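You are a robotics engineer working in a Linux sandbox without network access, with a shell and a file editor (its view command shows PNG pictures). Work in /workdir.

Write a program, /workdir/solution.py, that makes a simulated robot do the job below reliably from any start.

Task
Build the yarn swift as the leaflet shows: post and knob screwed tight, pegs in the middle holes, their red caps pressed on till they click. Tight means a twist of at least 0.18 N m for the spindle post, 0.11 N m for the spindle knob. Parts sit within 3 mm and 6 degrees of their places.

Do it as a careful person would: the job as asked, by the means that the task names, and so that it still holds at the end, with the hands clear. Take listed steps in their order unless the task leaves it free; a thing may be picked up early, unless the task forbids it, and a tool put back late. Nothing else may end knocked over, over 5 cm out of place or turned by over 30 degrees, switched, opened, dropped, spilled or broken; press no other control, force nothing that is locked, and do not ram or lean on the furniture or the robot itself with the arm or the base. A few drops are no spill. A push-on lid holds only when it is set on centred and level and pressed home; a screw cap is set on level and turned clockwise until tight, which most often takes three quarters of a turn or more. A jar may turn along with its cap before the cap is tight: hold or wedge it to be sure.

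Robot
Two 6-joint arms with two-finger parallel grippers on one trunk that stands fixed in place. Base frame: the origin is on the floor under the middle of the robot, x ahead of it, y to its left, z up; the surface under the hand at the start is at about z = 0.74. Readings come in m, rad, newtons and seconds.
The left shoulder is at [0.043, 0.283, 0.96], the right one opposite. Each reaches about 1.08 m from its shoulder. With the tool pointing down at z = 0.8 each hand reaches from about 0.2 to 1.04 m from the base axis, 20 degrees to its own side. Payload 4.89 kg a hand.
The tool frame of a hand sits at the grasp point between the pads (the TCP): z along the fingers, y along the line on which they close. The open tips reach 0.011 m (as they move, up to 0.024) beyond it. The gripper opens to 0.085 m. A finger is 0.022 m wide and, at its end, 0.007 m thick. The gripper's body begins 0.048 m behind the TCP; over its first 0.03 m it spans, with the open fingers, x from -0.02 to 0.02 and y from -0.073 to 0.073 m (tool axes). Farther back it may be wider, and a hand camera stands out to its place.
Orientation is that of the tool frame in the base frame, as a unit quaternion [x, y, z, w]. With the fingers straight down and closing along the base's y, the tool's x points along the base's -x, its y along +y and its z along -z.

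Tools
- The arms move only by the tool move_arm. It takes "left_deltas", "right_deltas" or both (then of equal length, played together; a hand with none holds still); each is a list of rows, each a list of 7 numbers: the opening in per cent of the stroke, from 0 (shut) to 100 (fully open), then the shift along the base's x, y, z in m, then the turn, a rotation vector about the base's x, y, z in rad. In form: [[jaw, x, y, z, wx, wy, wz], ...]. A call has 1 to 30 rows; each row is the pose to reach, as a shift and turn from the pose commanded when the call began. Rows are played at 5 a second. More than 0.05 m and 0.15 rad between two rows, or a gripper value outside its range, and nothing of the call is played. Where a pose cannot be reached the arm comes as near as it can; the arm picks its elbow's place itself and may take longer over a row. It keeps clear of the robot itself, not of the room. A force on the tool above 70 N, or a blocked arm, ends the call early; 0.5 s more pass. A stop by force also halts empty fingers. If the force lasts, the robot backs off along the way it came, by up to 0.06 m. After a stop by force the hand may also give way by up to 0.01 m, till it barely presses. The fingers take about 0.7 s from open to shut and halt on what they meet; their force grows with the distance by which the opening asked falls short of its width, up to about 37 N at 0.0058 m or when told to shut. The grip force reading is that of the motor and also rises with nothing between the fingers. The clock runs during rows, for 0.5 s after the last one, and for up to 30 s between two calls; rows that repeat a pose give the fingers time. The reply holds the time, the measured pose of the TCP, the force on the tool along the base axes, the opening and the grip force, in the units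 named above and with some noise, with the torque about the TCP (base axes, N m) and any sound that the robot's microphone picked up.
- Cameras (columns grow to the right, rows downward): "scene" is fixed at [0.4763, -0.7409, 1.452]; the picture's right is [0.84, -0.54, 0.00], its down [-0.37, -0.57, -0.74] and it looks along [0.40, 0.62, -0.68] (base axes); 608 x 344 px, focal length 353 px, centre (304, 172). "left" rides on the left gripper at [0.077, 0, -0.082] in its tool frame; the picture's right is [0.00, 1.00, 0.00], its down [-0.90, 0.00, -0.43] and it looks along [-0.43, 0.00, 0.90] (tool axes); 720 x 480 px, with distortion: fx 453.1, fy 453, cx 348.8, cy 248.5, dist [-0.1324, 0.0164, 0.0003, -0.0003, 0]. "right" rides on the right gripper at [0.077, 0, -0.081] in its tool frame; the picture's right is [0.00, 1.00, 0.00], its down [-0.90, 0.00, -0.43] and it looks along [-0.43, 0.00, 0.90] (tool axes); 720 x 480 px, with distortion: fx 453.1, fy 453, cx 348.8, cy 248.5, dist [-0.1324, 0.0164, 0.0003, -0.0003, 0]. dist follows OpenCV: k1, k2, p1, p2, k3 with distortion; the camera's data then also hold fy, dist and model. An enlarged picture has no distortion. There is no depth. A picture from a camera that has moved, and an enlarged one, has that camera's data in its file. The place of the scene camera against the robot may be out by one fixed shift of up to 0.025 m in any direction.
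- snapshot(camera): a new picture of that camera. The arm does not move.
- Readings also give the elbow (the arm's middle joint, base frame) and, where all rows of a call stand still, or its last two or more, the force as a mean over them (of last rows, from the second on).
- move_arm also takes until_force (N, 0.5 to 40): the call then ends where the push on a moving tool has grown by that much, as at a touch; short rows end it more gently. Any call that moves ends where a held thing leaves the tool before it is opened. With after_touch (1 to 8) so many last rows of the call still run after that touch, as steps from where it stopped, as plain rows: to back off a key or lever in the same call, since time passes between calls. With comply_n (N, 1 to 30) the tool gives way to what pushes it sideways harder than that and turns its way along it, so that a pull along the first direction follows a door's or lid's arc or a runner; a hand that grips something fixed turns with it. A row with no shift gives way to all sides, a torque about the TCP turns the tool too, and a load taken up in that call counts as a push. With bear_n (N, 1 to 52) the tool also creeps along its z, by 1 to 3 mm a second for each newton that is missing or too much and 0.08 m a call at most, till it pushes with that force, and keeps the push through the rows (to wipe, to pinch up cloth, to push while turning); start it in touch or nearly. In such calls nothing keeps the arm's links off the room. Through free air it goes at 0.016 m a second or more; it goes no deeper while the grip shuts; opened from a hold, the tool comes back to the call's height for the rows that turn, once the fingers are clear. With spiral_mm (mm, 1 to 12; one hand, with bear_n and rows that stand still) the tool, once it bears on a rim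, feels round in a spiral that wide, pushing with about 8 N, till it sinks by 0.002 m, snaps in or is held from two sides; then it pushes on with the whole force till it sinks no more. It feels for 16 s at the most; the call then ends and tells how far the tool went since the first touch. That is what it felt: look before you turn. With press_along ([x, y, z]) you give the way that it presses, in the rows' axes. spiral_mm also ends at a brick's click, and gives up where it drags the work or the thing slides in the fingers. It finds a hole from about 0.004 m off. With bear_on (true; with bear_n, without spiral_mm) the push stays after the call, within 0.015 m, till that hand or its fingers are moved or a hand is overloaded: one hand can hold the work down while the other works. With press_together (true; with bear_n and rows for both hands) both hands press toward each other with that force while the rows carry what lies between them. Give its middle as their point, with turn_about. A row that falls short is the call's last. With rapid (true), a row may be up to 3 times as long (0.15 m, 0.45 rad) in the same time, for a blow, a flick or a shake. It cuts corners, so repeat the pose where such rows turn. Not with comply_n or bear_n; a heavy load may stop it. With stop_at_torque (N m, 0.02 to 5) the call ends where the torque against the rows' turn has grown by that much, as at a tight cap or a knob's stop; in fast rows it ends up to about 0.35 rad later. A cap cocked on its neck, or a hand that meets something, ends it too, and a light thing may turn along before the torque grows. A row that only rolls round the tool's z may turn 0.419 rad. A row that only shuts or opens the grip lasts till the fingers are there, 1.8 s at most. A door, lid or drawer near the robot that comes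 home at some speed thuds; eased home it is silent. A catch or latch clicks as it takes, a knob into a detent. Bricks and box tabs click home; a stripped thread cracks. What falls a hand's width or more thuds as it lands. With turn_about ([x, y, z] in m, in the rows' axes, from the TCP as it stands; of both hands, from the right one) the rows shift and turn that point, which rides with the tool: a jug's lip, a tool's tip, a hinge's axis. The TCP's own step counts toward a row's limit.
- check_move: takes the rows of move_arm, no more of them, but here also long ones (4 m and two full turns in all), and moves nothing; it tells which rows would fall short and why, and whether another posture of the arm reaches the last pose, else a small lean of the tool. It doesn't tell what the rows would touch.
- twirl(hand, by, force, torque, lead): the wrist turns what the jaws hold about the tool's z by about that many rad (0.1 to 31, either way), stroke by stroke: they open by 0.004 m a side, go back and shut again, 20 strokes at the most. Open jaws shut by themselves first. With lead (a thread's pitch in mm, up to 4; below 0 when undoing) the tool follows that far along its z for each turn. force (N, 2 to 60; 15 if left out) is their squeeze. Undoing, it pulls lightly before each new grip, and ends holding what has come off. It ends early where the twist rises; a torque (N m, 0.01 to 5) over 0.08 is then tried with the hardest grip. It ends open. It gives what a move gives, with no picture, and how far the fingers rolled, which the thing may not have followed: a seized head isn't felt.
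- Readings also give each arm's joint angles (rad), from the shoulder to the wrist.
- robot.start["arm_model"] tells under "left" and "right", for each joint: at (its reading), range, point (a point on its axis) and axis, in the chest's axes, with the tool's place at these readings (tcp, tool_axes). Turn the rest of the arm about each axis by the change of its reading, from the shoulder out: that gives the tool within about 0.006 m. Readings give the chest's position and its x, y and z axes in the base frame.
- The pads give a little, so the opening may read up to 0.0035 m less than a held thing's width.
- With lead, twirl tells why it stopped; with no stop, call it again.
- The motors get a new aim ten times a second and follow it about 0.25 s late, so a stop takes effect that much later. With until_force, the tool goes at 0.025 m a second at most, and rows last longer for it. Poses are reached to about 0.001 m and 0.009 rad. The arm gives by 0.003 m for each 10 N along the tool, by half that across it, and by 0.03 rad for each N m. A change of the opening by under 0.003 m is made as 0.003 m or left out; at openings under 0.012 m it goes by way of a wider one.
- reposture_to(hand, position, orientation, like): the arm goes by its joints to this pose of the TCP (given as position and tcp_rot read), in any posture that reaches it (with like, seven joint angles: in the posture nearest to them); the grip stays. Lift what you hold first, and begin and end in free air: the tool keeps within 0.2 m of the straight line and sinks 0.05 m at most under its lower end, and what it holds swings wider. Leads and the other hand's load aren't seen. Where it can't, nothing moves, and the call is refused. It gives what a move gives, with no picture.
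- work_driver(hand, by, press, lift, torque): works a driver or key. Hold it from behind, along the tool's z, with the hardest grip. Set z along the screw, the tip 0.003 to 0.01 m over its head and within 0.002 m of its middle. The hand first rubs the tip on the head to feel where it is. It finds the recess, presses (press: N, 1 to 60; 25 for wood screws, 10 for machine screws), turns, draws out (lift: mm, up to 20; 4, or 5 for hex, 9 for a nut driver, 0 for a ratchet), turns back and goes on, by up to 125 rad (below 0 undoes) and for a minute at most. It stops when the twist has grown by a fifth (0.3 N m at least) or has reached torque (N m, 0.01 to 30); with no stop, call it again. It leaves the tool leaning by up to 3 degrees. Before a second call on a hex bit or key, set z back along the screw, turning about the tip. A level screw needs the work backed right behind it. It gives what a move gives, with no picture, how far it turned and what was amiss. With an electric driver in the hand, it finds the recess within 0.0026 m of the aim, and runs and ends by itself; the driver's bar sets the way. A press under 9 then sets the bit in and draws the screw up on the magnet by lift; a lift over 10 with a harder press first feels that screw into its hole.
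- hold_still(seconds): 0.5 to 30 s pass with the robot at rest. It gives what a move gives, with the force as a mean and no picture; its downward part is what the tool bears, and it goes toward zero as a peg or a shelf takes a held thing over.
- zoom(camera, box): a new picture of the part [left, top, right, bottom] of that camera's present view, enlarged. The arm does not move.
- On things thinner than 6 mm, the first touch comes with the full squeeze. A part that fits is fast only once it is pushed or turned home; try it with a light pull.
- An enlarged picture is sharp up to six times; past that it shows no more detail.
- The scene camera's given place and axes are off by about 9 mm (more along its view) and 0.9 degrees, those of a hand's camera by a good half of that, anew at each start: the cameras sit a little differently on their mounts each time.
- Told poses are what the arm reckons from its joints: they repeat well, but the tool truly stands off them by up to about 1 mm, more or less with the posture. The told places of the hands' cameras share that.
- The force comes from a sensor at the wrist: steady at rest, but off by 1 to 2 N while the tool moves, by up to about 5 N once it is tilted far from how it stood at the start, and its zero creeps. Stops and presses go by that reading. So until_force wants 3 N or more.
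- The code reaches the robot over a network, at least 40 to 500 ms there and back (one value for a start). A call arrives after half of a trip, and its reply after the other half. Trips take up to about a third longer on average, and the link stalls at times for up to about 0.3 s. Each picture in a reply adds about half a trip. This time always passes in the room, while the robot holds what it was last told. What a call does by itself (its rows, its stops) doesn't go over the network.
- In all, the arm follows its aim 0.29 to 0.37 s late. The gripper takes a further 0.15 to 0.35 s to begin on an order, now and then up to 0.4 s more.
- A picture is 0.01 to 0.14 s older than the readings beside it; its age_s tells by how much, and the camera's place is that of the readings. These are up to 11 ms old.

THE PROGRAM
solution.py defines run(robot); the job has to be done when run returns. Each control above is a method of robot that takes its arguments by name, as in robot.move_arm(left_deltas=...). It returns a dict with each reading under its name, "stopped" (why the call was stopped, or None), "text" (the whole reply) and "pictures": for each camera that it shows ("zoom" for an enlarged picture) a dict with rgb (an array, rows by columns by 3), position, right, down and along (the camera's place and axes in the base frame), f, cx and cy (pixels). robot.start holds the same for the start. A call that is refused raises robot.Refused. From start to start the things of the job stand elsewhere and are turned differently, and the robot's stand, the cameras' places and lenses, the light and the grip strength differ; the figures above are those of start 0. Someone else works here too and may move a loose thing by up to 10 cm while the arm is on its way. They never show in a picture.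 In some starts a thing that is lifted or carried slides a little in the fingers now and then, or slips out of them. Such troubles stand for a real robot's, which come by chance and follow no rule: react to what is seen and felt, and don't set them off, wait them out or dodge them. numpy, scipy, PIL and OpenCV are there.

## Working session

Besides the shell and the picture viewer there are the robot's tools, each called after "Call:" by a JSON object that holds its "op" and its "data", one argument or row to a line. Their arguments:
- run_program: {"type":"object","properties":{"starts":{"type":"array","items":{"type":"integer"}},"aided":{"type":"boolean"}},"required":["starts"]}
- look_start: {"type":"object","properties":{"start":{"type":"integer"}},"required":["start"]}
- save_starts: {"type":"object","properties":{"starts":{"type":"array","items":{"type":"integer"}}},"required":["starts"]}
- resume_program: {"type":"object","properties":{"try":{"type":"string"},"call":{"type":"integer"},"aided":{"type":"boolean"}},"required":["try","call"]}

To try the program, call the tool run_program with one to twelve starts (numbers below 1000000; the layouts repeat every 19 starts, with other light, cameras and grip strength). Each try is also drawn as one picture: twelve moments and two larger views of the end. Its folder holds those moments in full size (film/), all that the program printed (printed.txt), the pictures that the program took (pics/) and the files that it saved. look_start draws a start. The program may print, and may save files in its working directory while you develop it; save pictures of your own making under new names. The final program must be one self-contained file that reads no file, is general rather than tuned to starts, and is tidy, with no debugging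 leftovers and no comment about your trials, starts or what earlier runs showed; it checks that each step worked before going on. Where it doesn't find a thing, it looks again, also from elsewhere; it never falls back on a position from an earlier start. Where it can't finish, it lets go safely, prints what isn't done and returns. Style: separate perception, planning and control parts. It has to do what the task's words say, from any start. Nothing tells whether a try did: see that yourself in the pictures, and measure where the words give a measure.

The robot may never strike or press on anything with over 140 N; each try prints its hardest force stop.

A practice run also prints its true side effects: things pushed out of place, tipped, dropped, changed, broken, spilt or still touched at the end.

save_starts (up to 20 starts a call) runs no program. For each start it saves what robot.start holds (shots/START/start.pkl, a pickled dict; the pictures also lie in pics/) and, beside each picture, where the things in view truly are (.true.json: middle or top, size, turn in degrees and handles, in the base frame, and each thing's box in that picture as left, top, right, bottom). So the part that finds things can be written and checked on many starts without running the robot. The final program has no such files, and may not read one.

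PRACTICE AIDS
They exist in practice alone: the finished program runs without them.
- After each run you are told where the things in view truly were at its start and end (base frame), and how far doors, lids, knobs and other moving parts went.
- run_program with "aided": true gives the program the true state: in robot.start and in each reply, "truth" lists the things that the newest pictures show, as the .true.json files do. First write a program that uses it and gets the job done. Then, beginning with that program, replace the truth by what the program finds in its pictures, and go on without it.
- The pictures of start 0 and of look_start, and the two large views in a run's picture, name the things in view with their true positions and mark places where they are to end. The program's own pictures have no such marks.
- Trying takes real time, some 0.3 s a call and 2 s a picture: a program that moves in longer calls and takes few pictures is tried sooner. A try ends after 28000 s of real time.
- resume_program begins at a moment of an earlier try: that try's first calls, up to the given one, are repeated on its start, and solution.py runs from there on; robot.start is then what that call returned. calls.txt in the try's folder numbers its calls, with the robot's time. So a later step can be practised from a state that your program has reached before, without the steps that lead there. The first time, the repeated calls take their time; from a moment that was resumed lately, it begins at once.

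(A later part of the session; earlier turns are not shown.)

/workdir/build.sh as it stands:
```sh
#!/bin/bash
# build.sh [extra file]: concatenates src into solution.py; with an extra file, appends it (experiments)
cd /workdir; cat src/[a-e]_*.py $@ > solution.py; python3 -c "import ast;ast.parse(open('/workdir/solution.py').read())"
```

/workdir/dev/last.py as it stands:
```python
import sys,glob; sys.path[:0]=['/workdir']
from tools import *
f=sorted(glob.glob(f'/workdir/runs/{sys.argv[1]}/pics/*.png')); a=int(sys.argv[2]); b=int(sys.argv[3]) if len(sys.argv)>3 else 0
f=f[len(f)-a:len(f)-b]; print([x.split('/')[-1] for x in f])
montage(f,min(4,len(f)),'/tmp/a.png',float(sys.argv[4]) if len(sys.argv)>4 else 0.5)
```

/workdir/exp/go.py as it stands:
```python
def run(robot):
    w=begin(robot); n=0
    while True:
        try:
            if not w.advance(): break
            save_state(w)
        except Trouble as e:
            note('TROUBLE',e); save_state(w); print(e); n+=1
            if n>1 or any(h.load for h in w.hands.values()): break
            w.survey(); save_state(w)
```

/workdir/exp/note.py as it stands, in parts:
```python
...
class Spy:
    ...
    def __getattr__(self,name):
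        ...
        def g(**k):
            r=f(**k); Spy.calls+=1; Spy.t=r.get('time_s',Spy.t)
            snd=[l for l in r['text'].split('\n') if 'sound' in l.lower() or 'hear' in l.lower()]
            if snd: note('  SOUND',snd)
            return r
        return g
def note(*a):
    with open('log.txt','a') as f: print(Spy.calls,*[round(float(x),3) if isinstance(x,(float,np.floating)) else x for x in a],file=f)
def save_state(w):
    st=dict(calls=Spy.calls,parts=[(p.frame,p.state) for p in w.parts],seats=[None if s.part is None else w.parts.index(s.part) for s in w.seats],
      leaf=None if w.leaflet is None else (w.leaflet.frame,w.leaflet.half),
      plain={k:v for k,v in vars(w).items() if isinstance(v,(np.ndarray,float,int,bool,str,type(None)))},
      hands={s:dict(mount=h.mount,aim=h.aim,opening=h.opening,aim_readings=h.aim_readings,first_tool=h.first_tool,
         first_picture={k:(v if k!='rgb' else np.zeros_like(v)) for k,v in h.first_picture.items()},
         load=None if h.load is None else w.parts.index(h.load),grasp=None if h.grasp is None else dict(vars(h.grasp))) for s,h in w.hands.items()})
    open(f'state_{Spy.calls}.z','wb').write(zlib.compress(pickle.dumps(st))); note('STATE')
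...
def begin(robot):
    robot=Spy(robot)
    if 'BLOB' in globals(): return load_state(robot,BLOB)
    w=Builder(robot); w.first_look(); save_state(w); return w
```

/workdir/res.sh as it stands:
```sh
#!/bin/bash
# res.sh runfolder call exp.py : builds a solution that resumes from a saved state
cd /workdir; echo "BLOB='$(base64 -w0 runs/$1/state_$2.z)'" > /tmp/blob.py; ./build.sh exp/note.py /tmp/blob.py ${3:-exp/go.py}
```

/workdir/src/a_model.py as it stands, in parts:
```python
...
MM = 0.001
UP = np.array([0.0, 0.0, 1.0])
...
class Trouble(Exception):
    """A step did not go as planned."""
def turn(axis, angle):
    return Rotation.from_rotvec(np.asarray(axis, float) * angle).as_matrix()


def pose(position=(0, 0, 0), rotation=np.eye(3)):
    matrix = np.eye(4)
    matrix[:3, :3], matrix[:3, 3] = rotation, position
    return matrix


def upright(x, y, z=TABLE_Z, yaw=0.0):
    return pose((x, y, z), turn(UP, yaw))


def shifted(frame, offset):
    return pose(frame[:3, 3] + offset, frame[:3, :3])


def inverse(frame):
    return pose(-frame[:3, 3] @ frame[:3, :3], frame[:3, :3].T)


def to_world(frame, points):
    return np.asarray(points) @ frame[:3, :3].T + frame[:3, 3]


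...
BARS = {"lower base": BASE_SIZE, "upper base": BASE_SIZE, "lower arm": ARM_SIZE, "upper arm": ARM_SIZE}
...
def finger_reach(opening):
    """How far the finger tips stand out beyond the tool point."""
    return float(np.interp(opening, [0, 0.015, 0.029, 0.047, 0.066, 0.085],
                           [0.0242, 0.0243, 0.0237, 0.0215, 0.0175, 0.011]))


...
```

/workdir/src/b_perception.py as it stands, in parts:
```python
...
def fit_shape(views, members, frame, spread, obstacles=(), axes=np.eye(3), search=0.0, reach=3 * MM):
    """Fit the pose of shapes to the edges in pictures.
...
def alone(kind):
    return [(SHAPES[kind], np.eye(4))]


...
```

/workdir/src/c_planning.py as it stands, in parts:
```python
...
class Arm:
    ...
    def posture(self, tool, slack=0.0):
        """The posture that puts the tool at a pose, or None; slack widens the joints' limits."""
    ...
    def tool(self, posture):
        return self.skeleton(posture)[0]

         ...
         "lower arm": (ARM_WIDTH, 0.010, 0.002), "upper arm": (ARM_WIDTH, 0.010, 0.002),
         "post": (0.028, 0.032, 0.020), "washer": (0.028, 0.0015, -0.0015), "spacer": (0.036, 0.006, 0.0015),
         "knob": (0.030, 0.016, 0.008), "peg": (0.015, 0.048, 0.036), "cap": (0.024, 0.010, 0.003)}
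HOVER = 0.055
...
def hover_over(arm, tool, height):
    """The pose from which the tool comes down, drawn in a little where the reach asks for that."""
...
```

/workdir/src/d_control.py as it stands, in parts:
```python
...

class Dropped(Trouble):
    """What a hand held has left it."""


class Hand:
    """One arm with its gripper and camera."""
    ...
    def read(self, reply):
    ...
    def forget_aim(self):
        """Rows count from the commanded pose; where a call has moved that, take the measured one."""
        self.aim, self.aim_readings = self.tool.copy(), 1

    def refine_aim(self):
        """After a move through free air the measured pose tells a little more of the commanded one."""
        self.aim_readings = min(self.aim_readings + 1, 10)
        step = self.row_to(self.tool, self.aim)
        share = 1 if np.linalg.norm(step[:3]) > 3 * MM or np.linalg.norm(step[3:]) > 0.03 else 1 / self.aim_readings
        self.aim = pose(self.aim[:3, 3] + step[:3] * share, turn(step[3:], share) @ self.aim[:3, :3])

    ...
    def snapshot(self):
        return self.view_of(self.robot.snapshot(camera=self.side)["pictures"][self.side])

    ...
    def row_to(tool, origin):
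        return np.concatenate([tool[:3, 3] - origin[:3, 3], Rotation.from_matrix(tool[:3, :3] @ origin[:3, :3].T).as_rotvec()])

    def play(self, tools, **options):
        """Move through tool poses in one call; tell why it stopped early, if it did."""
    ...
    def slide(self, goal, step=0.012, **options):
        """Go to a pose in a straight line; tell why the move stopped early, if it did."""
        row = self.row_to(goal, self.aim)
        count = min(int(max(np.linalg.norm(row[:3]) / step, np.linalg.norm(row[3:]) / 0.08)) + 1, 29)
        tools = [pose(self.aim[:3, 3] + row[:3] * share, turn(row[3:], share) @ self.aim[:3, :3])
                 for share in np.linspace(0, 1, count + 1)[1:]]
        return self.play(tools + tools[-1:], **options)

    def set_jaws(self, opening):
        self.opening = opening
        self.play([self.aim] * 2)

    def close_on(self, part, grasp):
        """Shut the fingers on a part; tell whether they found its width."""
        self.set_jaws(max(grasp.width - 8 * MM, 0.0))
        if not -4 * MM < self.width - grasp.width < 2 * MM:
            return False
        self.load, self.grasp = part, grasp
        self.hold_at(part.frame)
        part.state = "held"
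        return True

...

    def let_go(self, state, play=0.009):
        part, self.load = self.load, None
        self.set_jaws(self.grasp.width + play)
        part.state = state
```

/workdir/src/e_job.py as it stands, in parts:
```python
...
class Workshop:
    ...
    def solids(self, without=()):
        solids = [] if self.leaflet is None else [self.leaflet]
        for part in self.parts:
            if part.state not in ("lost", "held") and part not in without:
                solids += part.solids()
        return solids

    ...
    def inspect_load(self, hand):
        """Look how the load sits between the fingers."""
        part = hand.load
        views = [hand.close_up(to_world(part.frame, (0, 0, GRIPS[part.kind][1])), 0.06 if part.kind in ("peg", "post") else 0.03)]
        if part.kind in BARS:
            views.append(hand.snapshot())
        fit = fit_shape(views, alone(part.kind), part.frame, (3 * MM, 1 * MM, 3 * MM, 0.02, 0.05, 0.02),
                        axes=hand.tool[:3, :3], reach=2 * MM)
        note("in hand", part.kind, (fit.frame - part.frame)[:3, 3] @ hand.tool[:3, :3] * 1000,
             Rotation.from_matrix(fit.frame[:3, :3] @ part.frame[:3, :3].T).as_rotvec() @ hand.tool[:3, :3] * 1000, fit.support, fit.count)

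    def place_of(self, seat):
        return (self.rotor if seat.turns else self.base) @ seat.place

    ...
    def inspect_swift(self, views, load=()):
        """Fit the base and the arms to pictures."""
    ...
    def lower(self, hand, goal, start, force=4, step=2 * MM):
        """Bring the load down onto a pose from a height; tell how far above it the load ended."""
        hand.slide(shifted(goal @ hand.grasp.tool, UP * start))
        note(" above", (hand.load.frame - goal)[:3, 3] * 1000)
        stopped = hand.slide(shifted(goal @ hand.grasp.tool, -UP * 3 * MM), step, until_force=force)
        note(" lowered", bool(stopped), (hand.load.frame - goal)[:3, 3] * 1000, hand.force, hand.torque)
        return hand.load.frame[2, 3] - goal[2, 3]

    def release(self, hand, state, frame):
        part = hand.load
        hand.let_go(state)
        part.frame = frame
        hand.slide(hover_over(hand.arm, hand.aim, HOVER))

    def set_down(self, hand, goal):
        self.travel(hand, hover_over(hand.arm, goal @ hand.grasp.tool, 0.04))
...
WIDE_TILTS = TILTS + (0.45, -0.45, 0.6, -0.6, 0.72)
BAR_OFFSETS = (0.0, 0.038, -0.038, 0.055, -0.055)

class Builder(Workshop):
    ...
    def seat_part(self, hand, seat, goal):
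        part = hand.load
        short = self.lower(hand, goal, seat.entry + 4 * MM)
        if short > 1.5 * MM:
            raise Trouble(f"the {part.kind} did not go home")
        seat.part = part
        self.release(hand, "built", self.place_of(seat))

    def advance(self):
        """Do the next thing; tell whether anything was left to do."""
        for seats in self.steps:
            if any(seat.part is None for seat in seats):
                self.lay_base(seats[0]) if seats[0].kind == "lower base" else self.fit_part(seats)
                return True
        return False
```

```bash
cd /workdir && cat runs/020_start0/log.txt | cut -c1-260
```

```text
178 stroke 2.8 [-0.4  0.2 -0.4] 2.797 27.7 [-3.4  3.1  6.3] [0.07 0.09 0.02] {'stopped': None, "left joints allow a turn about the tool's z of": [0.175, -5.76]}
178 : [[1.0, 0.0, 0.0002], [0.0, 1.0, -0.0001], [-0.0002, 0.0001, 1.0]]
179  opened [-0.5  0.2 -0.4] 2.799 38.5 [ 0.  -0.4 -0.3] [ 0.04  0.   -0.01] {'stopped': None, "left joints allow a turn about the tool's z of": [0.175, -5.76]}
180  back [ 0.5  0.3 -3.5] -2.796 38.5 [ 0.   0.  -0.4] [-0.03 -0.01 -0.01] {'stopped': None, "left joints allow a turn about the tool's z of": [5.76, -0.175]}
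181  shut [ 0.4  0.2 -3.5] -2.795 28.1 [-0.2  0.1 -0.5] [-0.03 -0.03  0.  ] {'stopped': None, "left joints allow a turn about the tool's z of": [5.76, -0.175]}
182 stroke 8.4 [ 0.6  0.1 -4.5] 2.798 28.1 [-2.   1.2  7.1] [0.02 0.06 0.02] {'stopped': None, "left joints allow a turn about the tool's z of": [0.175, -5.76]}
183  opened [ 0.6  0.1 -4.6] 2.798 38.5 [-0.1 -0.2 -0.3] [ 0.01 -0.01 -0.01] {'stopped': None, "left joints allow a turn about the tool's z of": [0.175, -5.76]}
184  back [ 0.1 -0.7 -7.3] -2.804 38.5 [-0.3 -0.2 -0.5] [ 0.01 -0.05  0.01] {'stopped': None, "left joints allow a turn about the tool's z of": [5.76, -0.175]}
185  shut [-0.3 -0.6 -7.3] -2.805 27.7 [ 0.5 -0.9 -0.5] [-0.04 -0.07  0.01] {'stopped': None, "left joints allow a turn about the tool's z of": [5.76, -0.175]}
186 stroke 14.0 [ 0.7 -0.3 -8.4] 2.801 27.7 [-1.   0.1  5.3] [0.06 0.03 0.03] {'stopped': None, "left joints allow a turn about the tool's z of": [0.175, -5.76]}
187  opened [ 0.6 -0.3 -8.3] 2.801 38.2 [-0.2 -0.3 -0.2] [ 0.02 -0.01  0.01] {'stopped': None, "left joints allow a turn about the tool's z of": [0.175, -5.76]}
188  back [-0.1 -0.3 -8.7] -2.799 38.2 [ 1.1 -0.8  5.6] [ 0.01  0.01 -0.01] {'stopped': None, "left joints allow a turn about the tool's z of": [5.76, -0.175]}
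189  shut [-0.1 -0.3 -8.7] -2.801 27.7 [-0.8 -0.1  5.4] [ 0.12  0.11 -0.01] {'stopped': None, "left joints allow a turn about the tool's z of": [5.76, -0.175]}
190 stroke 19.6 [-0.3  0.  -9.6] 2.801 27.7 [ 1.4 -1.3  6.9] [0.08 0.11 0.02] {'stopped': None, "left joints allow a turn about the tool's z of": [0.175, -5.76]}
191  opened [-0.3 -0.1 -9.6] 2.802 38.2 [ 0.4 -0.2 -0.2] [ 0.01  0.04 -0.01] {'stopped': None, "left joints allow a turn about the tool's z of": [0.175, -5.76]}
192  back [-0.1 -0.3 -8.8] -2.8 38.2 [ 0.8 -0.1  7.1] [-0.04  0.03 -0.03] {'stopped': None, "left joints allow a turn about the tool's z of": [5.76, -0.175]}
193  shut [-0.3 -0.2 -8.7] -2.803 27.7 [ 1.6 -1.2  7.2] [ 0.02  0.07 -0.02] {'stopped': None, "left joints allow a turn about the tool's z of": [5.76, -0.175]}
194 stroke 25.2 [ 0.3 -0.2 -9.7] 2.799 27.7 [ 2.1 -2.1  4.8] [ 0.02 -0.01  0.03] {'stopped': None, "left joints allow a turn about the tool's z of": [0.175, -5.76]}
195  opened [ 0.3 -0.3 -9.6] 2.803 38.2 [ 0.  -0.5  0.4] [ 0.05 -0.02  0.01] {'stopped': None, "left joints allow a turn about the tool's z of": [0.175, -5.76]}
196  back [-0.1  0.1 -8.8] -2.797 38.2 [ 1.2 -1.2  6.7] [ 0.07  0.01 -0.01] {'stopped': None, "left joints allow a turn about the tool's z of": [5.76, -0.175]}
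197  shut [ 0.  -0.2 -8.8] -2.797 27.7 [ 0.8 -0.8  6.3] [0.05 0.03 0.  ] {'stopped': None, "left joints allow a turn about the tool's z of": [5.76, -0.175]}
198 stroke 30.8 [-0.2  0.1 -9.4] 2.797 27.7 [ 2.  -1.1  5.5] [ 0.01  0.04 -0.03] {'stopped': None, "left joints allow a turn about the tool's z of": [0.175, -5.76]}
199  opened [-0.1  0.  -9.4] 2.797 38.2 [ 0.1  0.  -0.2] [-0.02  0.03  0.  ] {'stopped': None, "left joints allow a turn about the tool's z of": [0.175, -5.76]}
200  back [ 0.   0.  -8.7] -2.796 38.2 [ 0.9 -0.5  6.6] [ 0.04  0.08 -0.03] {'stopped': None, "left joints allow a turn about the tool's z of": [5.76, -0.175]}
201  shut [-0.1 -0.1 -8.7] -2.796 27.7 [ 0.8 -0.6  5.9] [-0.04 -0.03  0.  ] {'stopped': None, "left joints allow a turn about the tool's z of": [5.76, -0.175]}
202 stroke 36.4 [-0.4  0.  -9.5] 2.797 27.7 [ 2.  -1.5  6.3] [0.01 0.05 0.02] {'stopped': None, "left joints allow a turn about the tool's z of": [0.175, -5.76]}
203  opened [-0.4 -0.1 -9.5] 2.796 38.2 [ 0.3  0.  -0.1] [-0.03  0.04  0.01] {'stopped': None, "left joints allow a turn about the tool's z of": [0.175, -5.76]}
204  back [ 0.   0.3 -9. ] -2.798 38.2 [ 0.  -0.5  6.4] [ 0.04  0.02 -0.02] {'stopped': None, "left joints allow a turn about the tool's z of": [5.76, -0.175]}
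205  shut [-0.1 -0.2 -8.8] -2.795 27.7 [-0.7 -1.9  6.7] [-0.28  0.    0.01] {'stopped': None, "left joints allow a turn about the tool's z of": [5.76, -0.175]}
206 stroke 42.0 [ 0.1 -0.1 -9.7] 2.792 27.7 [ 0.1 -0.7  6.9] [-0.05 -0.14  0.03] {'stopped': None, "left joints allow a turn about the tool's z of": [0.175, -5.76]}
207  opened [ 0.   0.  -9.6] 2.792 38.2 [ 0.  -0.4  0.1] [ 0.04  0.01 -0.01] {'stopped': None, "left joints allow a turn about the tool's z of": [0.175, -5.76]}
208  back [ 0.2  0.4 -8.8] -2.797 38.2 [ 0.  -0.1  6.1] [ 0.    0.01 -0.02] {'stopped': None, "left joints allow a turn about the tool's z of": [5.76, -0.175]}
209  shut [ 0.1 -0.1 -8.7] -2.794 27.7 [-0.8 -1.5  8.4] [-0.12 -0.02  0.02] {'stopped': None, "left joints allow a turn about the tool's z of": [5.76, -0.175]}
210 stroke 47.5 [ 0.3 -0.1 -9.5] 2.796 27.7 [ 1.4 -1.2  6.4] [0.05 0.1  0.01] {'stopped': None, "left joints allow a turn about the tool's z of": [0.175, -5.76]}
211  opened [ 0.3 -0.1 -9.5] 2.796 38.2 [ 0.6 -0.2 -0.3] [0.   0.07 0.01] {'stopped': None, "left joints allow a turn about the tool's z of": [0.175, -5.76]}
212  back [ 0.   0.2 -8.7] -2.797 38.2 [ 1.1 -1.   6. ] [ 0.04  0.05 -0.03] {'stopped': None, "left joints allow a turn about the tool's z of": [5.76, -0.175]}
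213  shut [-0.2  0.2 -8.7] -2.798 27.7 [ 0.8 -0.9  6.1] [0.1  0.13 0.  ] {'stopped': None, "left joints allow a turn about the tool's z of": [5.76, -0.175]}
214  opened [-0.2  0.2 -8.6] -2.798 38.2 [ 0.3 -0.3 -0.4] [ 0.01  0.02 -0.02] {'stopped': None, "left joints allow a turn about the tool's z of": [5.76, -0.175]}
215  back [-0.1  0.2 -9.2] -0.004 38.5 [ 1.  -0.7  6.7] [0.04 0.07 0.  ] {'stopped': None, "left joints allow a turn about the tool's z of": [2.967, -2.967]}
216  shut [ 0.1  0.  -9.1] 0.004 27.7 [ 1.7 -0.9  6.7] [-0.11 -0.08  0.01] {'stopped': None, "left joints allow a turn about the tool's z of": [2.967, -2.967]}
216 STATE
217 None 0.044 -9.2 [-0.7  0.7 14.3] [-0.07 -0.05  0.02] {'stopped': None, "left joints allow a turn about the tool's z of": [2.967, -2.967]}
218 None 0.096 -9.2 [-1.1  1.3 15.7] [-0.08 -0.02  0.02] {'stopped': None, "left joints allow a turn about the tool's z of": [2.967, -3.142]}
219 None 0.14 -9.2 [-0.8  0.9 15.8] [-0.03  0.04  0.03] {'stopped': None, "left joints allow a turn about the tool's z of": [2.793, -3.142]}
220 None 0.196 -9.2 [-1.5  1.2 15.7] [-0.1  -0.06  0.  ] {'stopped': None, "left joints allow a turn about the tool's z of": [2.793, -3.142]}
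221 None 0.249 -9.2 [-0.1  1.8 13.8] [-0.31  0.17  0.02] {'stopped': None, "left joints allow a turn about the tool's z of": [2.793, -3.316]}
222 None 0.293 -9.2 [-0.2  2.2 14.2] [-0.47  0.24  0.02] {'stopped': None, "left joints allow a turn about the tool's z of": [2.618, -3.316]}
223 None 0.347 -9.2 [-0.2  2.5 14.4] [-0.4   0.21  0.02] {'stopped': None, "left joints allow a turn about the tool's z of": [2.618, -3.316]}
224 None 0.392 -9.2 [-1.9 -0.6 15.6] [-0.14  0.2  -0.03] {'stopped': None, "left joints allow a turn about the tool's z of": [2.618, -3.316]}
225 None 0.447 -9.4 [-1.9  0.6 16.2] [-0.3   0.15  0.02] {'stopped': None, "left joints allow a turn about the tool's z of": [2.618, -3.491]}
226 None 0.494 -9.4 [-1.9 -1.4 16.2] [-0.13  0.07 -0.01] {'stopped': None, "left joints allow a turn about the tool's z of": [2.443, -3.491]}
227 None 0.545 -9.4 [ 2.  -1.4 12.8] [-0.29  0.48  0.01] {'stopped': None, "left joints allow a turn about the tool's z of": [2.443, -3.491]}
228 None 0.596 -9.4 [ 0.3 -0.9 16. ] [-0.28  0.47  0.02] {'stopped': None, "left joints allow a turn about the tool's z of": [2.443, -3.665]}
229 None 0.642 -9.4 [-0.6 -2.1 14.5] [-0.06  0.27  0.  ] {'stopped': None, "left joints allow a turn about the tool's z of": [2.269, -3.665]}
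230 None 0.69 -9.4 [-0.1 -2.1 16.4] [-0.09  0.41  0.02] {'stopped': None, "left joints allow a turn about the tool's z of": [2.269, -3.665]}
231 None 0.745 -9.4 [-0.6 -1.3 16.6] [-0.14  0.37  0.03] {'stopped': None, "left joints allow a turn about the tool's z of": [2.269, -3.665]}
232 None 0.792 -9.4 [-0.2 -1.7 14.6] [-0.15  0.33  0.02] {'stopped': None, "left joints allow a turn about the tool's z of": [2.269, -3.84]}
233 None 0.846 -9.4 [ 0.2 -2.1 14.2] [-0.11  0.38  0.03] {'stopped': None, "left joints allow a turn about the tool's z of": [2.094, -3.84]}
234 None 0.89 -9.4 [ 0.2 -2.  14.4] [-0.12  0.37  0.03] {'stopped': None, "left joints allow a turn about the tool's z of": [2.094, -3.84]}
235 None 0.946 -9.4 [-0.2 -1.7 14.9] [-0.18  0.31  0.03] {'stopped': None, "left joints allow a turn about the tool's z of": [2.094, -4.014]}
236 None 0.994 -9.5 [-0.2 -1.9 16.1] [-0.07  0.39  0.02] {'stopped': None, "left joints allow a turn about the tool's z of": [1.92, -4.014]}
237 None 1.043 -9.5 [-0.2 -1.9 14.1] [-0.13  0.32  0.03] {'stopped': None, "left joints allow a turn about the tool's z of": [1.92, -4.014]}
238 None 1.096 -9.5 [-0.1 -2.1 14.8] [-0.12  0.34  0.03] {'stopped': None, "left joints allow a turn about the tool's z of": [1.92, -4.014]}
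239 None 1.143 -9.5 [-3.   0.2 15. ] [-0.14  0.34  0.03] {'stopped': None, "left joints allow a turn about the tool's z of": [1.92, -4.189]}
240 None 1.191 -9.5 [-0.1 -1.9 14.6] [-0.13  0.35  0.01] {'stopped': None, "left joints allow a turn about the tool's z of": [1.745, -4.189]}
241 None 1.243 -9.5 [-3.1  0.6 14.7] [-0.17  0.32  0.03] {'stopped': None, "left joints allow a turn about the tool's z of": [1.745, -4.189]}
242 swift False [ 0.77 -1.68  0.  ] -0.009 0.874 223
```

```bash
cd /workdir && cat > exp/e10.py <<'E'
def rolls(h,angle,step):
    n=min(int(abs(angle)/step)+1,28)
    return [h.aim@upright(0,0,0,a) for a in np.linspace(0,angle,n+1)[1:]]
def extra(r): return {k:v for k,v in r.items() if not k.startswith(('left','right','chest','text','truth','pictures','time')) and v}
def run(robot):
    w=begin(robot); h=w.hands['left']; T0=h.tool.copy(); z0=h.tool[2,3]; part=h.load; h.load=None; total=0
    def tell(s): note(s,(h.tool-T0)[:3,3]*1000,h.posture[5],h.width*1000,h.force,h.torque,extra(h.reply))
    def back(to):
        h.set_jaws(0.038); h.slide(shifted(h.aim,UP*0.008)); h.forget_aim()
        R=rolls(h,to-h.posture[5],0.4); h.play(R+R[-1:]); h.refine_aim()
        h.slide(pose(T0[:3,3]+UP*(0.003-total/6283),h.aim[:3,:3])); h.set_jaws(0.02); tell(' shut')
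    for i in range(9):
        a=h.posture[5]
        st=h.play(rolls(h,2.8-a,0.2),bear_n=8,stop_at_torque=0.06); total+=h.posture[5]-a
        tell(f'stroke {total:.1f}')
        if st: break
        save_state(w); back(-2.8)
    back(-1.0); save_state(w)
    a=h.posture[5]
    for i in range(22):
        st=h.play([h.aim@upright(0,0,0,0.05)]*3,bear_n=15)
        note(h.posture[5]-a,(h.tool[2,3]-z0)*1000,h.force[2],h.torque[2],extra(h.reply))
    w.inspect_swift([h.snapshot()],part.solids())
E
./res.sh 017_start0 177 exp/e10.py
```

```text
(no output)
```

Call:
{"op": "resume_program", "data": {
  "try": "017_start0",
  "call": 177,
  "aided": true
}}

```text
start 0: the program ran to its end; ended at 567 s after 71 calls; force stops 0; side effects: sw column is still touched; picture: runs/021_start0/film.png
truly, at the start (base frame, m): 
truly, at the end (base frame, m):
```

```bash
cd /workdir && cat runs/021_start0/log.txt | cut -c1-220
```

```text
178 stroke 2.8 [-0.7  0.5 -0.5] 2.797 27.7 [-2.3  2.5  7.1] [0.08 0.11 0.02] {}
178 STATE
183  shut [0.1 0.1 2.4] -2.797 28.1 [-0.3  0.1 -0.5] [-0.03 -0.05 -0.01] {}
184 stroke 8.4 [0.3 0.2 1.5] 2.799 28.1 [-1.7  1.2  7.4] [0.01 0.05 0.02] {}
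184 STATE
189  shut [ 0.1 -0.2  1.9] -2.8 27.7 [ 0.3 -0.4  0.1] [0.04 0.03 0.  ] {}
190 stroke 14.0 [ 0.  -0.1  1.2] 2.796 27.7 [ 0.  -0.3  8.5] [0.06 0.08 0.03] {}
190 STATE
195  shut [-0.1 -0.4  0.8] -2.796 28.1 [0.5 0.4 0.2] [-0.05  0.04  0.01] {}
196 stroke 19.6 [-0.3 -0.3 -0.3] 2.794 28.1 [-1.2  1.   7.3] [0.07 0.11 0.04] {}
196 STATE
201  shut [-0.1  0.3 -0.4] -2.805 27.4 [ 0.3 -0.5  0. ] [0.05 0.04 0.01] {}
202 stroke 25.2 [ 0.   0.  -1.4] 2.803 27.4 [-2.   1.8  8.9] [0.03 0.11 0.03] {}
202 STATE
207  shut [-0.1  0.3 -0.8] -2.797 28.1 [0.7 0.1 0. ] [-0.01  0.08  0.  ] {}
208 stroke 30.8 [-0.2 -0.2 -1.8] 2.799 28.1 [-2.9 -0.3  9.5] [0.01 0.08 0.02] {}
208 STATE
213  shut [ 0.2  0.3 -1. ] -2.802 27.4 [0.  0.1 0.3] [-0.02  0.    0.  ] {}
214 stroke 36.4 [-0.2  0.  -2.1] 2.798 27.4 [-0.4  0.9  6.7] [0.14 0.17 0.03] {}
214 STATE
219  shut [-0.1  0.2 -3. ] -2.798 28.1 [0.1 0.4 0.1] [-0.04  0.01  0.  ] {}
220 stroke 37.2 [ 0.4  0.  -3. ] -1.944 28.1 [ 0.3 -0.2  0.6] [ 0.02  0.05 -0.03] {'stopped': 'stopped in row 6 (left hand): the torque grew by the amount asked; the commanded pose is now the measured one', 'stopped in r
225  shut [ 0.3  0.2 -2.9] -1.002 28.1 [ 0.2 -0.5 -0.1] [0.03 0.   0.01] {}
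225 STATE
226 0.051 -2.9 16.2 0.04 {}
227 0.094 -3.0 15.1 0.02 {}
228 0.147 -3.0 15.9 0.03 {}
229 0.2 -3.1 13.8 0.06 {}
230 0.243 -3.1 13.8 0.08 {}
231 0.293 -3.1 14.4 0.11 {}
232 0.347 -3.2 14.3 0.09 {}
233 0.395 -3.2 14.0 0.15 {}
234 0.445 -3.2 14.0 0.17 {}
235 0.495 -3.2 14.0 0.23 {}
236 0.541 -3.4 13.9 0.17 {}
237 0.591 -3.7 16.0 0.17 {}
238 0.641 -4.1 13.9 0.2 {}
239 0.687 -4.4 16.0 0.25 {}
240 0.74 -4.6 15.3 0.22 {}
241 0.784 -4.7 16.0 0.36 {}
242 0.833 -4.8 15.1 0.39 {}
243 0.88 -5.0 14.9 0.44 {}
244 0.931 -5.2 14.9 0.5 {}
245 0.985 -5.7 14.5 0.46 {}
246 1.038 -6.1 12.7 0.35 {}
247 1.087 -6.5 14.4 0.34 {}
248 swift False [ 1.49 -1.69  0.  ] -0.003 0.874 238
```

```bash
cd /workdir
python3 - <<'E'
s=open('src/d_control.py').read()
s+='''
    def back_off(self, height):
        """Rise after a push, which leaves the commanded pose unknown, and learn that pose anew."""
        self.slide(shifted(self.aim, UP * height))
        self.forget_aim()

    def roll_to(self, roll, step, **options):
        """Turn about the tool's own axis; tell why the turn stopped early, if it did."""
        angle = roll - self.posture[5]
        angles = np.linspace(0, angle, min(int(abs(angle) / step) + 2, 30))[1:]
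        return self.play([self.aim @ upright(0, 0, 0, a) for a in (*angles, angle)], **options)

    def regrip(self, point, roll):
        """Open, turn the wrist to a roll and shut again with the tool at a point."""
        self.set_jaws(self.grasp.width + 0.01)
        self.back_off(8 * MM)
        self.roll_to(roll, 0.4)
        self.refine_aim()
        self.slide(pose(point, self.aim[:3, :3]))
        self.set_jaws(self.grasp.width - 8 * MM)

    def screw(self, run, twist):
        """Screw down what the fingers hold, by about 'run', until it resists with a twist.

        The push during each stroke pins the work to the table.  Tells how far the part went.
        """
        start, travel = self.tool[:3, 3], 0.0
        while travel < run + 3 * MM:
            roll = self.posture[5]
            stopped = self.roll_to(ROLL_RANGE, 0.2, bear_n=8, stop_at_torque=0.08)
            travel += (self.posture[5] - roll) / (2 * np.pi) * THREAD_PITCH
            note(" stroke", bool(stopped), travel * 1000, (self.tool[:3, 3] - start) * 1000, self.force, self.torque)
            self.regrip(start - UP * travel, -1.0 if stopped else -ROLL_RANGE)
            if stopped:
                stopped = self.roll_to(0.7, 0.06, bear_n=12, stop_at_torque=twist)
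                travel += (self.posture[5] + 1.0) / (2 * np.pi) * THREAD_PITCH
                note(" tighten", stopped, self.posture[5] + 1, travel * 1000, (self.tool[:3, 3] - start) * 1000, self.force, self.torque)
                if stopped and "torque" in stopped:
                    return travel
                self.regrip(start - UP * travel, -ROLL_RANGE)
        raise Trouble("the thread does not come tight")
'''
s=s.replace('''class Dropped(Trouble):''','''ROLL_RANGE = 2.8
THREAD_PITCH = 1 * MM


class Dropped(Trouble):''')
open('src/d_control.py','w').write(s)

s=open('src/c_planning.py').read()
s=s.replace('"post": (0.028, 0.032, 0.020)','"post": (0.028, 0.033, 0.024)')
open('src/c_planning.py','w').write(s)

s=open('src/e_job.py').read()
old=s[s.index("        short = self.lower(hand, goal, seat.entry + 4 * MM)"):s.index("    def advance")]
s=s.replace(old,'''        short = self.lower(hand, goal, seat.entry + 4 * MM)
        if part.kind in TWISTS:
            if short > 7.5 * MM:
                raise Trouble(f"the {part.kind} missed its thread")
            hand.load = None
            hand.screw(short, TWISTS[part.kind])
            hand.load = part
        elif part.kind == "cap":
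            save_state(self)
            for force in (10, 20, 30, 40, 50):
                hand.play([hand.aim] * 8, bear_n=force)
                note(" press", force, (hand.load.frame - goal)[:3, 3] * 1000, hand.force, hand.torque)
                if any("click" in str(v) for v in hand.reply["text"].split("\\n")):
                    break
        elif short > 1.5 * MM:
            raise Trouble(f"the {part.kind} did not go home")
        seat.part = part
        self.release(hand, "built", self.place_of(seat))

''')
s=s.replace('''        hand.slide(hover_over(hand.arm, hand.aim, HOVER))
''','''        hand.slide(hover_over(hand.arm, hand.aim, HOVER))
        hand.refine_aim()
''')
s=s.replace("BAR_OFFSETS = ",'TWISTS = {"post": 0.26, "knob": 0.17}\nBAR_OFFSETS = ')
open('src/e_job.py','w').write(s)
s=open('exp/note.py').read()
s=s.replace("""            snd=[l for l in r['text'].split('\\n') if 'sound' in l.lower() or 'hear' in l.lower()]
""","""            snd={k:v for k,v in r.items() if not k.startswith(('left','right','chest','text','truth','pictures','time','stopped')) and v}
""").replace("'  SOUND'","'  EXTRA'")
open('exp/note.py','w').write(s)
E
./res.sh 017_start0 162
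```

```text
(no output)
```

Call:
{"op": "resume_program", "data": {
  "try": "017_start0",
  "call": 162,
  "aided": true
}}

```text
start 0: the program ran to its end; ended at 562 s after 81 calls; force stops 0; side effects: sw washer0 is still touched; picture: runs/022_start0/film.png
truly, at the start (base frame, m): 
truly, at the end (base frame, m): 
the washer did not go home
```

```bash
cd /workdir && cat runs/022_start0/log.txt | cut -c1-220; python3 dev/last.py 022_start0 5 0 0.55
```

```text
162 pick post left 0.0 0.014 [0.66 0.24 0.74] [-0.08  0.6   1.77  0.    0.   -0.08]
164 inspect post [ 0.27 -0.42  0.  ] 0.868 235
166  down None [ 0.52 -0.54 -0.14]
167  closed 27.7 [0.1 0.  0.2]
169 in hand post [-0.83 -0.48  0.26] [-3.44  2.15 -0.  ] 0.837 147
172 in hand post [-0.89 -0.64  0.31] [-5.66 10.3   0.04] 0.918 147
173 swift False [-0.74 -0.54  0.  ] -0.0 0.869 360
174 seat post [-0.22  0.51  0.  ] 0.923 26
176  above [ 0.27  0.31 13.6 ]
177  lowered True [0.12 0.13 5.7 ] [-0.4  0.   1. ] [-0.06  0.    0.  ]
178  stroke False 0.443 [-0.5  0.  -0.3] [-4.4  3.2  7.7] [0.11 0.18 0.02]
184  stroke False 1.333 [ 0.4  0.4 -1.7] [-1.9  0.8  9.3] [0.08 0.13 0.03]
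190  stroke False 2.224 [-0.8  0.3 -2.2] [-1.7  1.4  7.5] [ 0.21 -0.03  0.04]
196  stroke False 3.115 [ 0.   0.2 -2.6] [-1.2  1.2  8.6] [0.02 0.05 0.03]
202  stroke False 4.005 [ 0.4  0.5 -4.5] [-0.6  3.3  7.4] [-0.02  0.1   0.03]
208  stroke False 4.897 [ 0.7  0.6 -4.8] [-1.9  1.6  8.9] [0.04 0.11 0.02]
214  stroke False 5.79 [-0.4  0.1 -6.1] [-1.1  1.4  7. ] [0.06 0.19 0.04]
220  stroke True 5.977 [-0.1 -0.3 -6.3] [ 0.3  0.7 -0.1] [-0.18  0.04 -0.1 ]
226  tighten stopped in row 3 (left hand): the torque grew by the amount asked; the commanded pose is now the measured one 0.044 5.984 [ 1.  -0.1 -6.4] [0.2 0.3 0.3] [-0.04 -0.11 -0.03]
228 STATE
228 pick washer left 0.0 0.89 [0.8  0.26 0.76] [-0.04  0.86  1.31  0.    0.   -0.04]
230 inspect washer [0.29 0.18 0.  ] 0.989 94
232  down None [ 0.36 -0.11 -0.24]
233  closed 28.1 [ 0.2 -0.4 -0.2]
235 in hand washer [ 0.11 -0.51 -0.76] [-1.16 22.57  0.03] 0.926 68
238 in hand washer [-0.67 -0.52 -0.49] [ 2.64 12.93 -0.03] 0.971 68
239 swift False [ 0.13 -1.23  0.  ] 0.077 0.784 550
240 seat washer [-0.05  0.16  0.  ] 0.932 206
242  above [-0.2  -0.21 49.3 ]
243  lowered True [ 0.1  -0.61 35.3 ] [-0.2  0.2  0.4] [-0.04 -0.02  0.01]
243 TROUBLE the washer did not go home
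243 STATE
['274_zoom.png', '279_zoom.png', '282_zoom.png', '283_left.png', '284_zoom.png']
```

View /tmp/a.png

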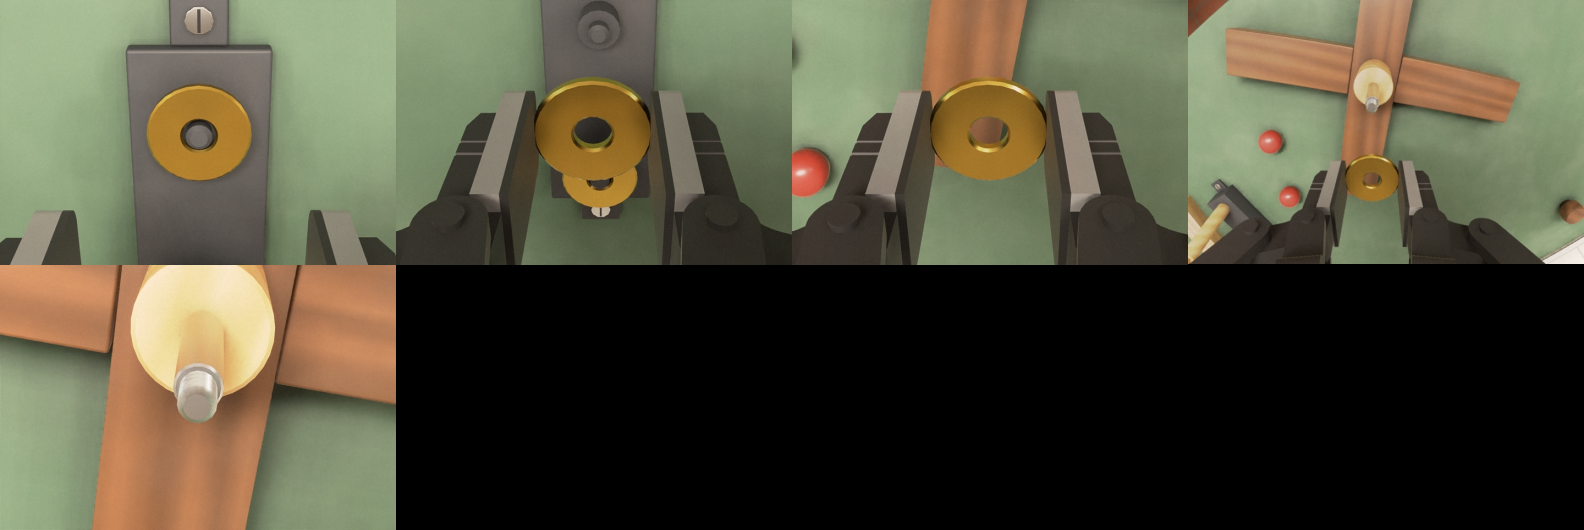

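```bash
cd /workdir && cat > exp/e11.py <<'E'
def run(robot):
    w=begin(robot); h=w.hands['left']; T0=h.tool.copy()
    def tell(s): note(s,(h.tool-T0)[:3,3]*1000,h.width*1000,h.force,h.torque,Spy.t)
    tell(h.play([h.aim]*5,bear_n=6)); w.inspect_load(h)
    if h.tool[2,3]>T0[2,3]-0.003:
        tell(h.play([h.aim]*5,bear_n=8,spiral_mm=3)); note(h.reply['text'].split('chest axes')[1]); w.inspect_load(h)
    tell(h.play([h.aim]*10,bear_n=6)); w.inspect_load(h)
E
./res.sh 022_start0 243 exp/e11.py
```

```text
(no output)
```

Call:
{"op": "resume_program", "data": {
  "try": "022_start0",
  "call": 243,
  "aided": true
}}

```text
start 0: the program ran to its end; ended at 574 s after 6 calls; force stops 0; side effects: sw column is still touched; sw washer0 is still touched; picture: runs/023_start0/film.png
truly, at the start (base frame, m): 
truly, at the end (base frame, m):
```

```bash
cd /workdir && cat runs/023_start0/log.txt | cut -c1-420; python3 dev/last.py 023_start0 3 0 0.55
```

```text
244 None [0.2 0.1 0. ] 28.1 [-1.4  0.6  5. ] [-0.01 -0.01  0.01] 564.0
245 in hand washer [-0.71 -0.86  0.32] [ 1.95  9.83 -0.02] 0.897 68
246   EXTRA {'the left tool went since the first touch': [0.0, 0.0015, -0.035]}
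246 stopped in row 5 (left hand): it sank and bears again, or is held from two sides; the commanded pose is now the measured one [  0.3   1.6 -35. ] 28.1 [-0.4  0.4  0.6] [-0.05  0.    0.01] 570.0
246 : [[1.0, 0.0, 0.0001], [0.0, 1.0, 0.0], [-0.0001, 0.0, 1.0]]
stopped in row 5 (left hand): it sank and bears again, or is held from two sides; the commanded pose is now the measured one
247 in hand washer [-0.8  -0.88  0.18] [ 7.55 21.24 -0.16] 0.779 68
248 None [  0.4   1.4 -35.2] 28.1 [-1.2  1.   5.1] [0.02 0.   0.03] 573.3
249 in hand washer [-0.52 -0.74 -0.12] [ 6.19 27.97 -0.17] 0.765 68
['291_zoom.png', '293_zoom.png', '295_zoom.png']
```

View /tmp/a.png

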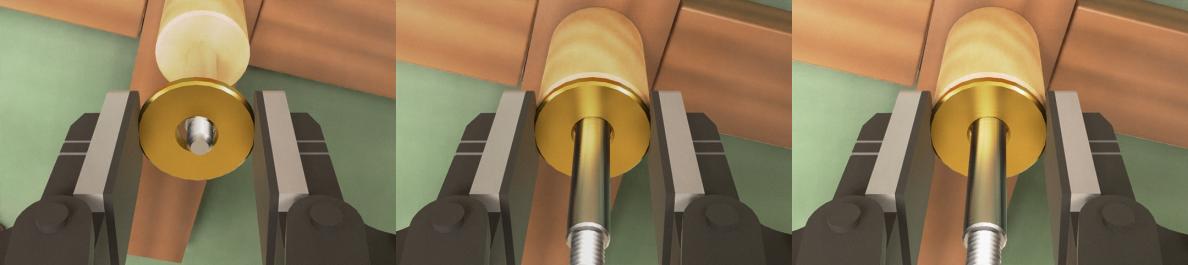

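```bash
cd /workdir
python3 - <<'E'
s=open('src/d_control.py').read()
old=s[s.index("        self.load, self.grasp = part, grasp\n"):s.index("    def let_go")]
s=s.replace(old,'''        pads = np.array([0, 0, finger_reach(grasp.width) - 0.01])
        change = inverse(self.tool) @ part.frame @ grasp.tool
        rotation = turn((0, 1, 0), np.arctan2(change[0, 2], change[2, 2]))
        between_pads = pose(to_world(change, pads) * (1, 0, 1) - rotation @ pads, rotation)
        self.load, self.grasp, part.state = part, grasp, "held"
        self.hold_at(self.tool @ between_pads @ inverse(grasp.tool))
        return True

    def hold_at(self, frame):
        self.load.frame, self.grasp = frame, replace(self.grasp, tool=inverse(frame) @ self.tool)

''')
open('src/d_control.py','w').write(s)

s=open('src/e_job.py').read()
old=s[s.index("        fit = fit_shape(views, alone(part.kind), part.frame, (3 * MM, 1 * MM"):s.index("    def place_of")]
s=s.replace(old,'''        axes = hand.tool[:3, :3]
        fit = fit_shape(views, alone(part.kind), part.frame, (3 * MM, 1 * MM, 3 * MM, 0.01, 0.05, 0.01), axes=axes, reach=2 * MM)
        slip = Hand.row_to(fit.frame, part.frame) @ np.kron(np.eye(2), axes)
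        note("in hand", part.kind, slip * 1000, fit.support, fit.count)
        if abs(slip[2]) < 1.5 * MM and abs(slip[4]) < (0.1 if part.kind == "cap" else 0.03):
            fit = fit_shape(views, alone(part.kind), part.frame, (2 * MM, 1 * MM, 0, 0, 0.005 if part.kind in BARS else 0, 0.01), axes=axes, reach=2 * MM)
            note("   firm", Hand.row_to(fit.frame, part.frame) @ np.kron(np.eye(2), axes) * 1000, fit.support)
        if fit.support > 0.5:
            hand.hold_at(fit.frame)

''')
old=s[s.index("        short = self.lower(hand, goal, seat.entry + 4 * MM)"):s.index("            hand.load = None\n")]
s=s.replace(old,'''        short = self.lower(hand, goal, seat.entry + 4 * MM)
        enough = {"post": 7.5, "knob": 7.5, "cap": 6.5}.get(part.kind, 1.5) * MM
        for _ in range(2):
            if short > enough:
                stopped = hand.play([hand.aim] * 5, bear_n=8, spiral_mm=3)
                short = part.frame[2, 3] - goal[2, 3]
                note(" spiral", stopped, (part.frame - goal)[:3, 3] * 1000, hand.force, hand.torque)
        if part.kind in TWISTS:
            if short > enough:
                raise Trouble(f"the {part.kind} missed its thread")
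''')
open('src/e_job.py','w').write(s)
E
./res.sh 022_start0 228
```

```text
(no output)
```

Call:
{"op": "resume_program", "data": {
  "try": "022_start0",
  "call": 228,
  "aided": true
}}

```text
start 0: the program ran to its end; ended at 736 s after 95 calls; force stops 0; side effects: none; picture: runs/024_start0/film.png
truly, at the start (base frame, m): 
truly, at the end (base frame, m): studded foot bar middle [0.713, -0.101, 0.756], turned 49.0 degrees; cross foot bar middle [0.712, -0.101, 0.751], turned 140.0 degrees; nylon ring middle [0.712, -0.101, 0.81], turned 75.0 degrees; swift arm middle [0.713, -0.101, 0.824], turned -130.0 degrees; swift arm middle [0.713, -0.101, 0.824], turned -40.0 degrees; brass washer middle [0.86, 0.26, 0.756], turned -90.0 degrees; yarn peg middle [0.755, -0.335, 0.793], turned -90.0 degrees; yarn peg middle [0.805, -0.335, 0.793], turned -90.0 degrees; yarn peg middle [0.855, -0.335, 0.793], turned -90.0 degrees; yarn peg middle [0.905, -0.335, 0.793], turned -90.0 degrees; spindle post middle [0.713, -0.101, 0.804], turned 129.0 degrees; spindle knob middle [0.989, 0.031, 0.752], turned 34.0 degrees; peg cap middle [0.69, 0.06, 0.75], turned -82.0 degrees; peg cap middle [0.719, -0.231, 0.75], turned -120.0 degrees; peg cap middle [0.785, -0.259, 0.75], turned -125.0 degrees; peg cap middle [0.949, -0.14, 0.75], turned 122.0 degrees
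no way to move the washer
no way to move the washer
```

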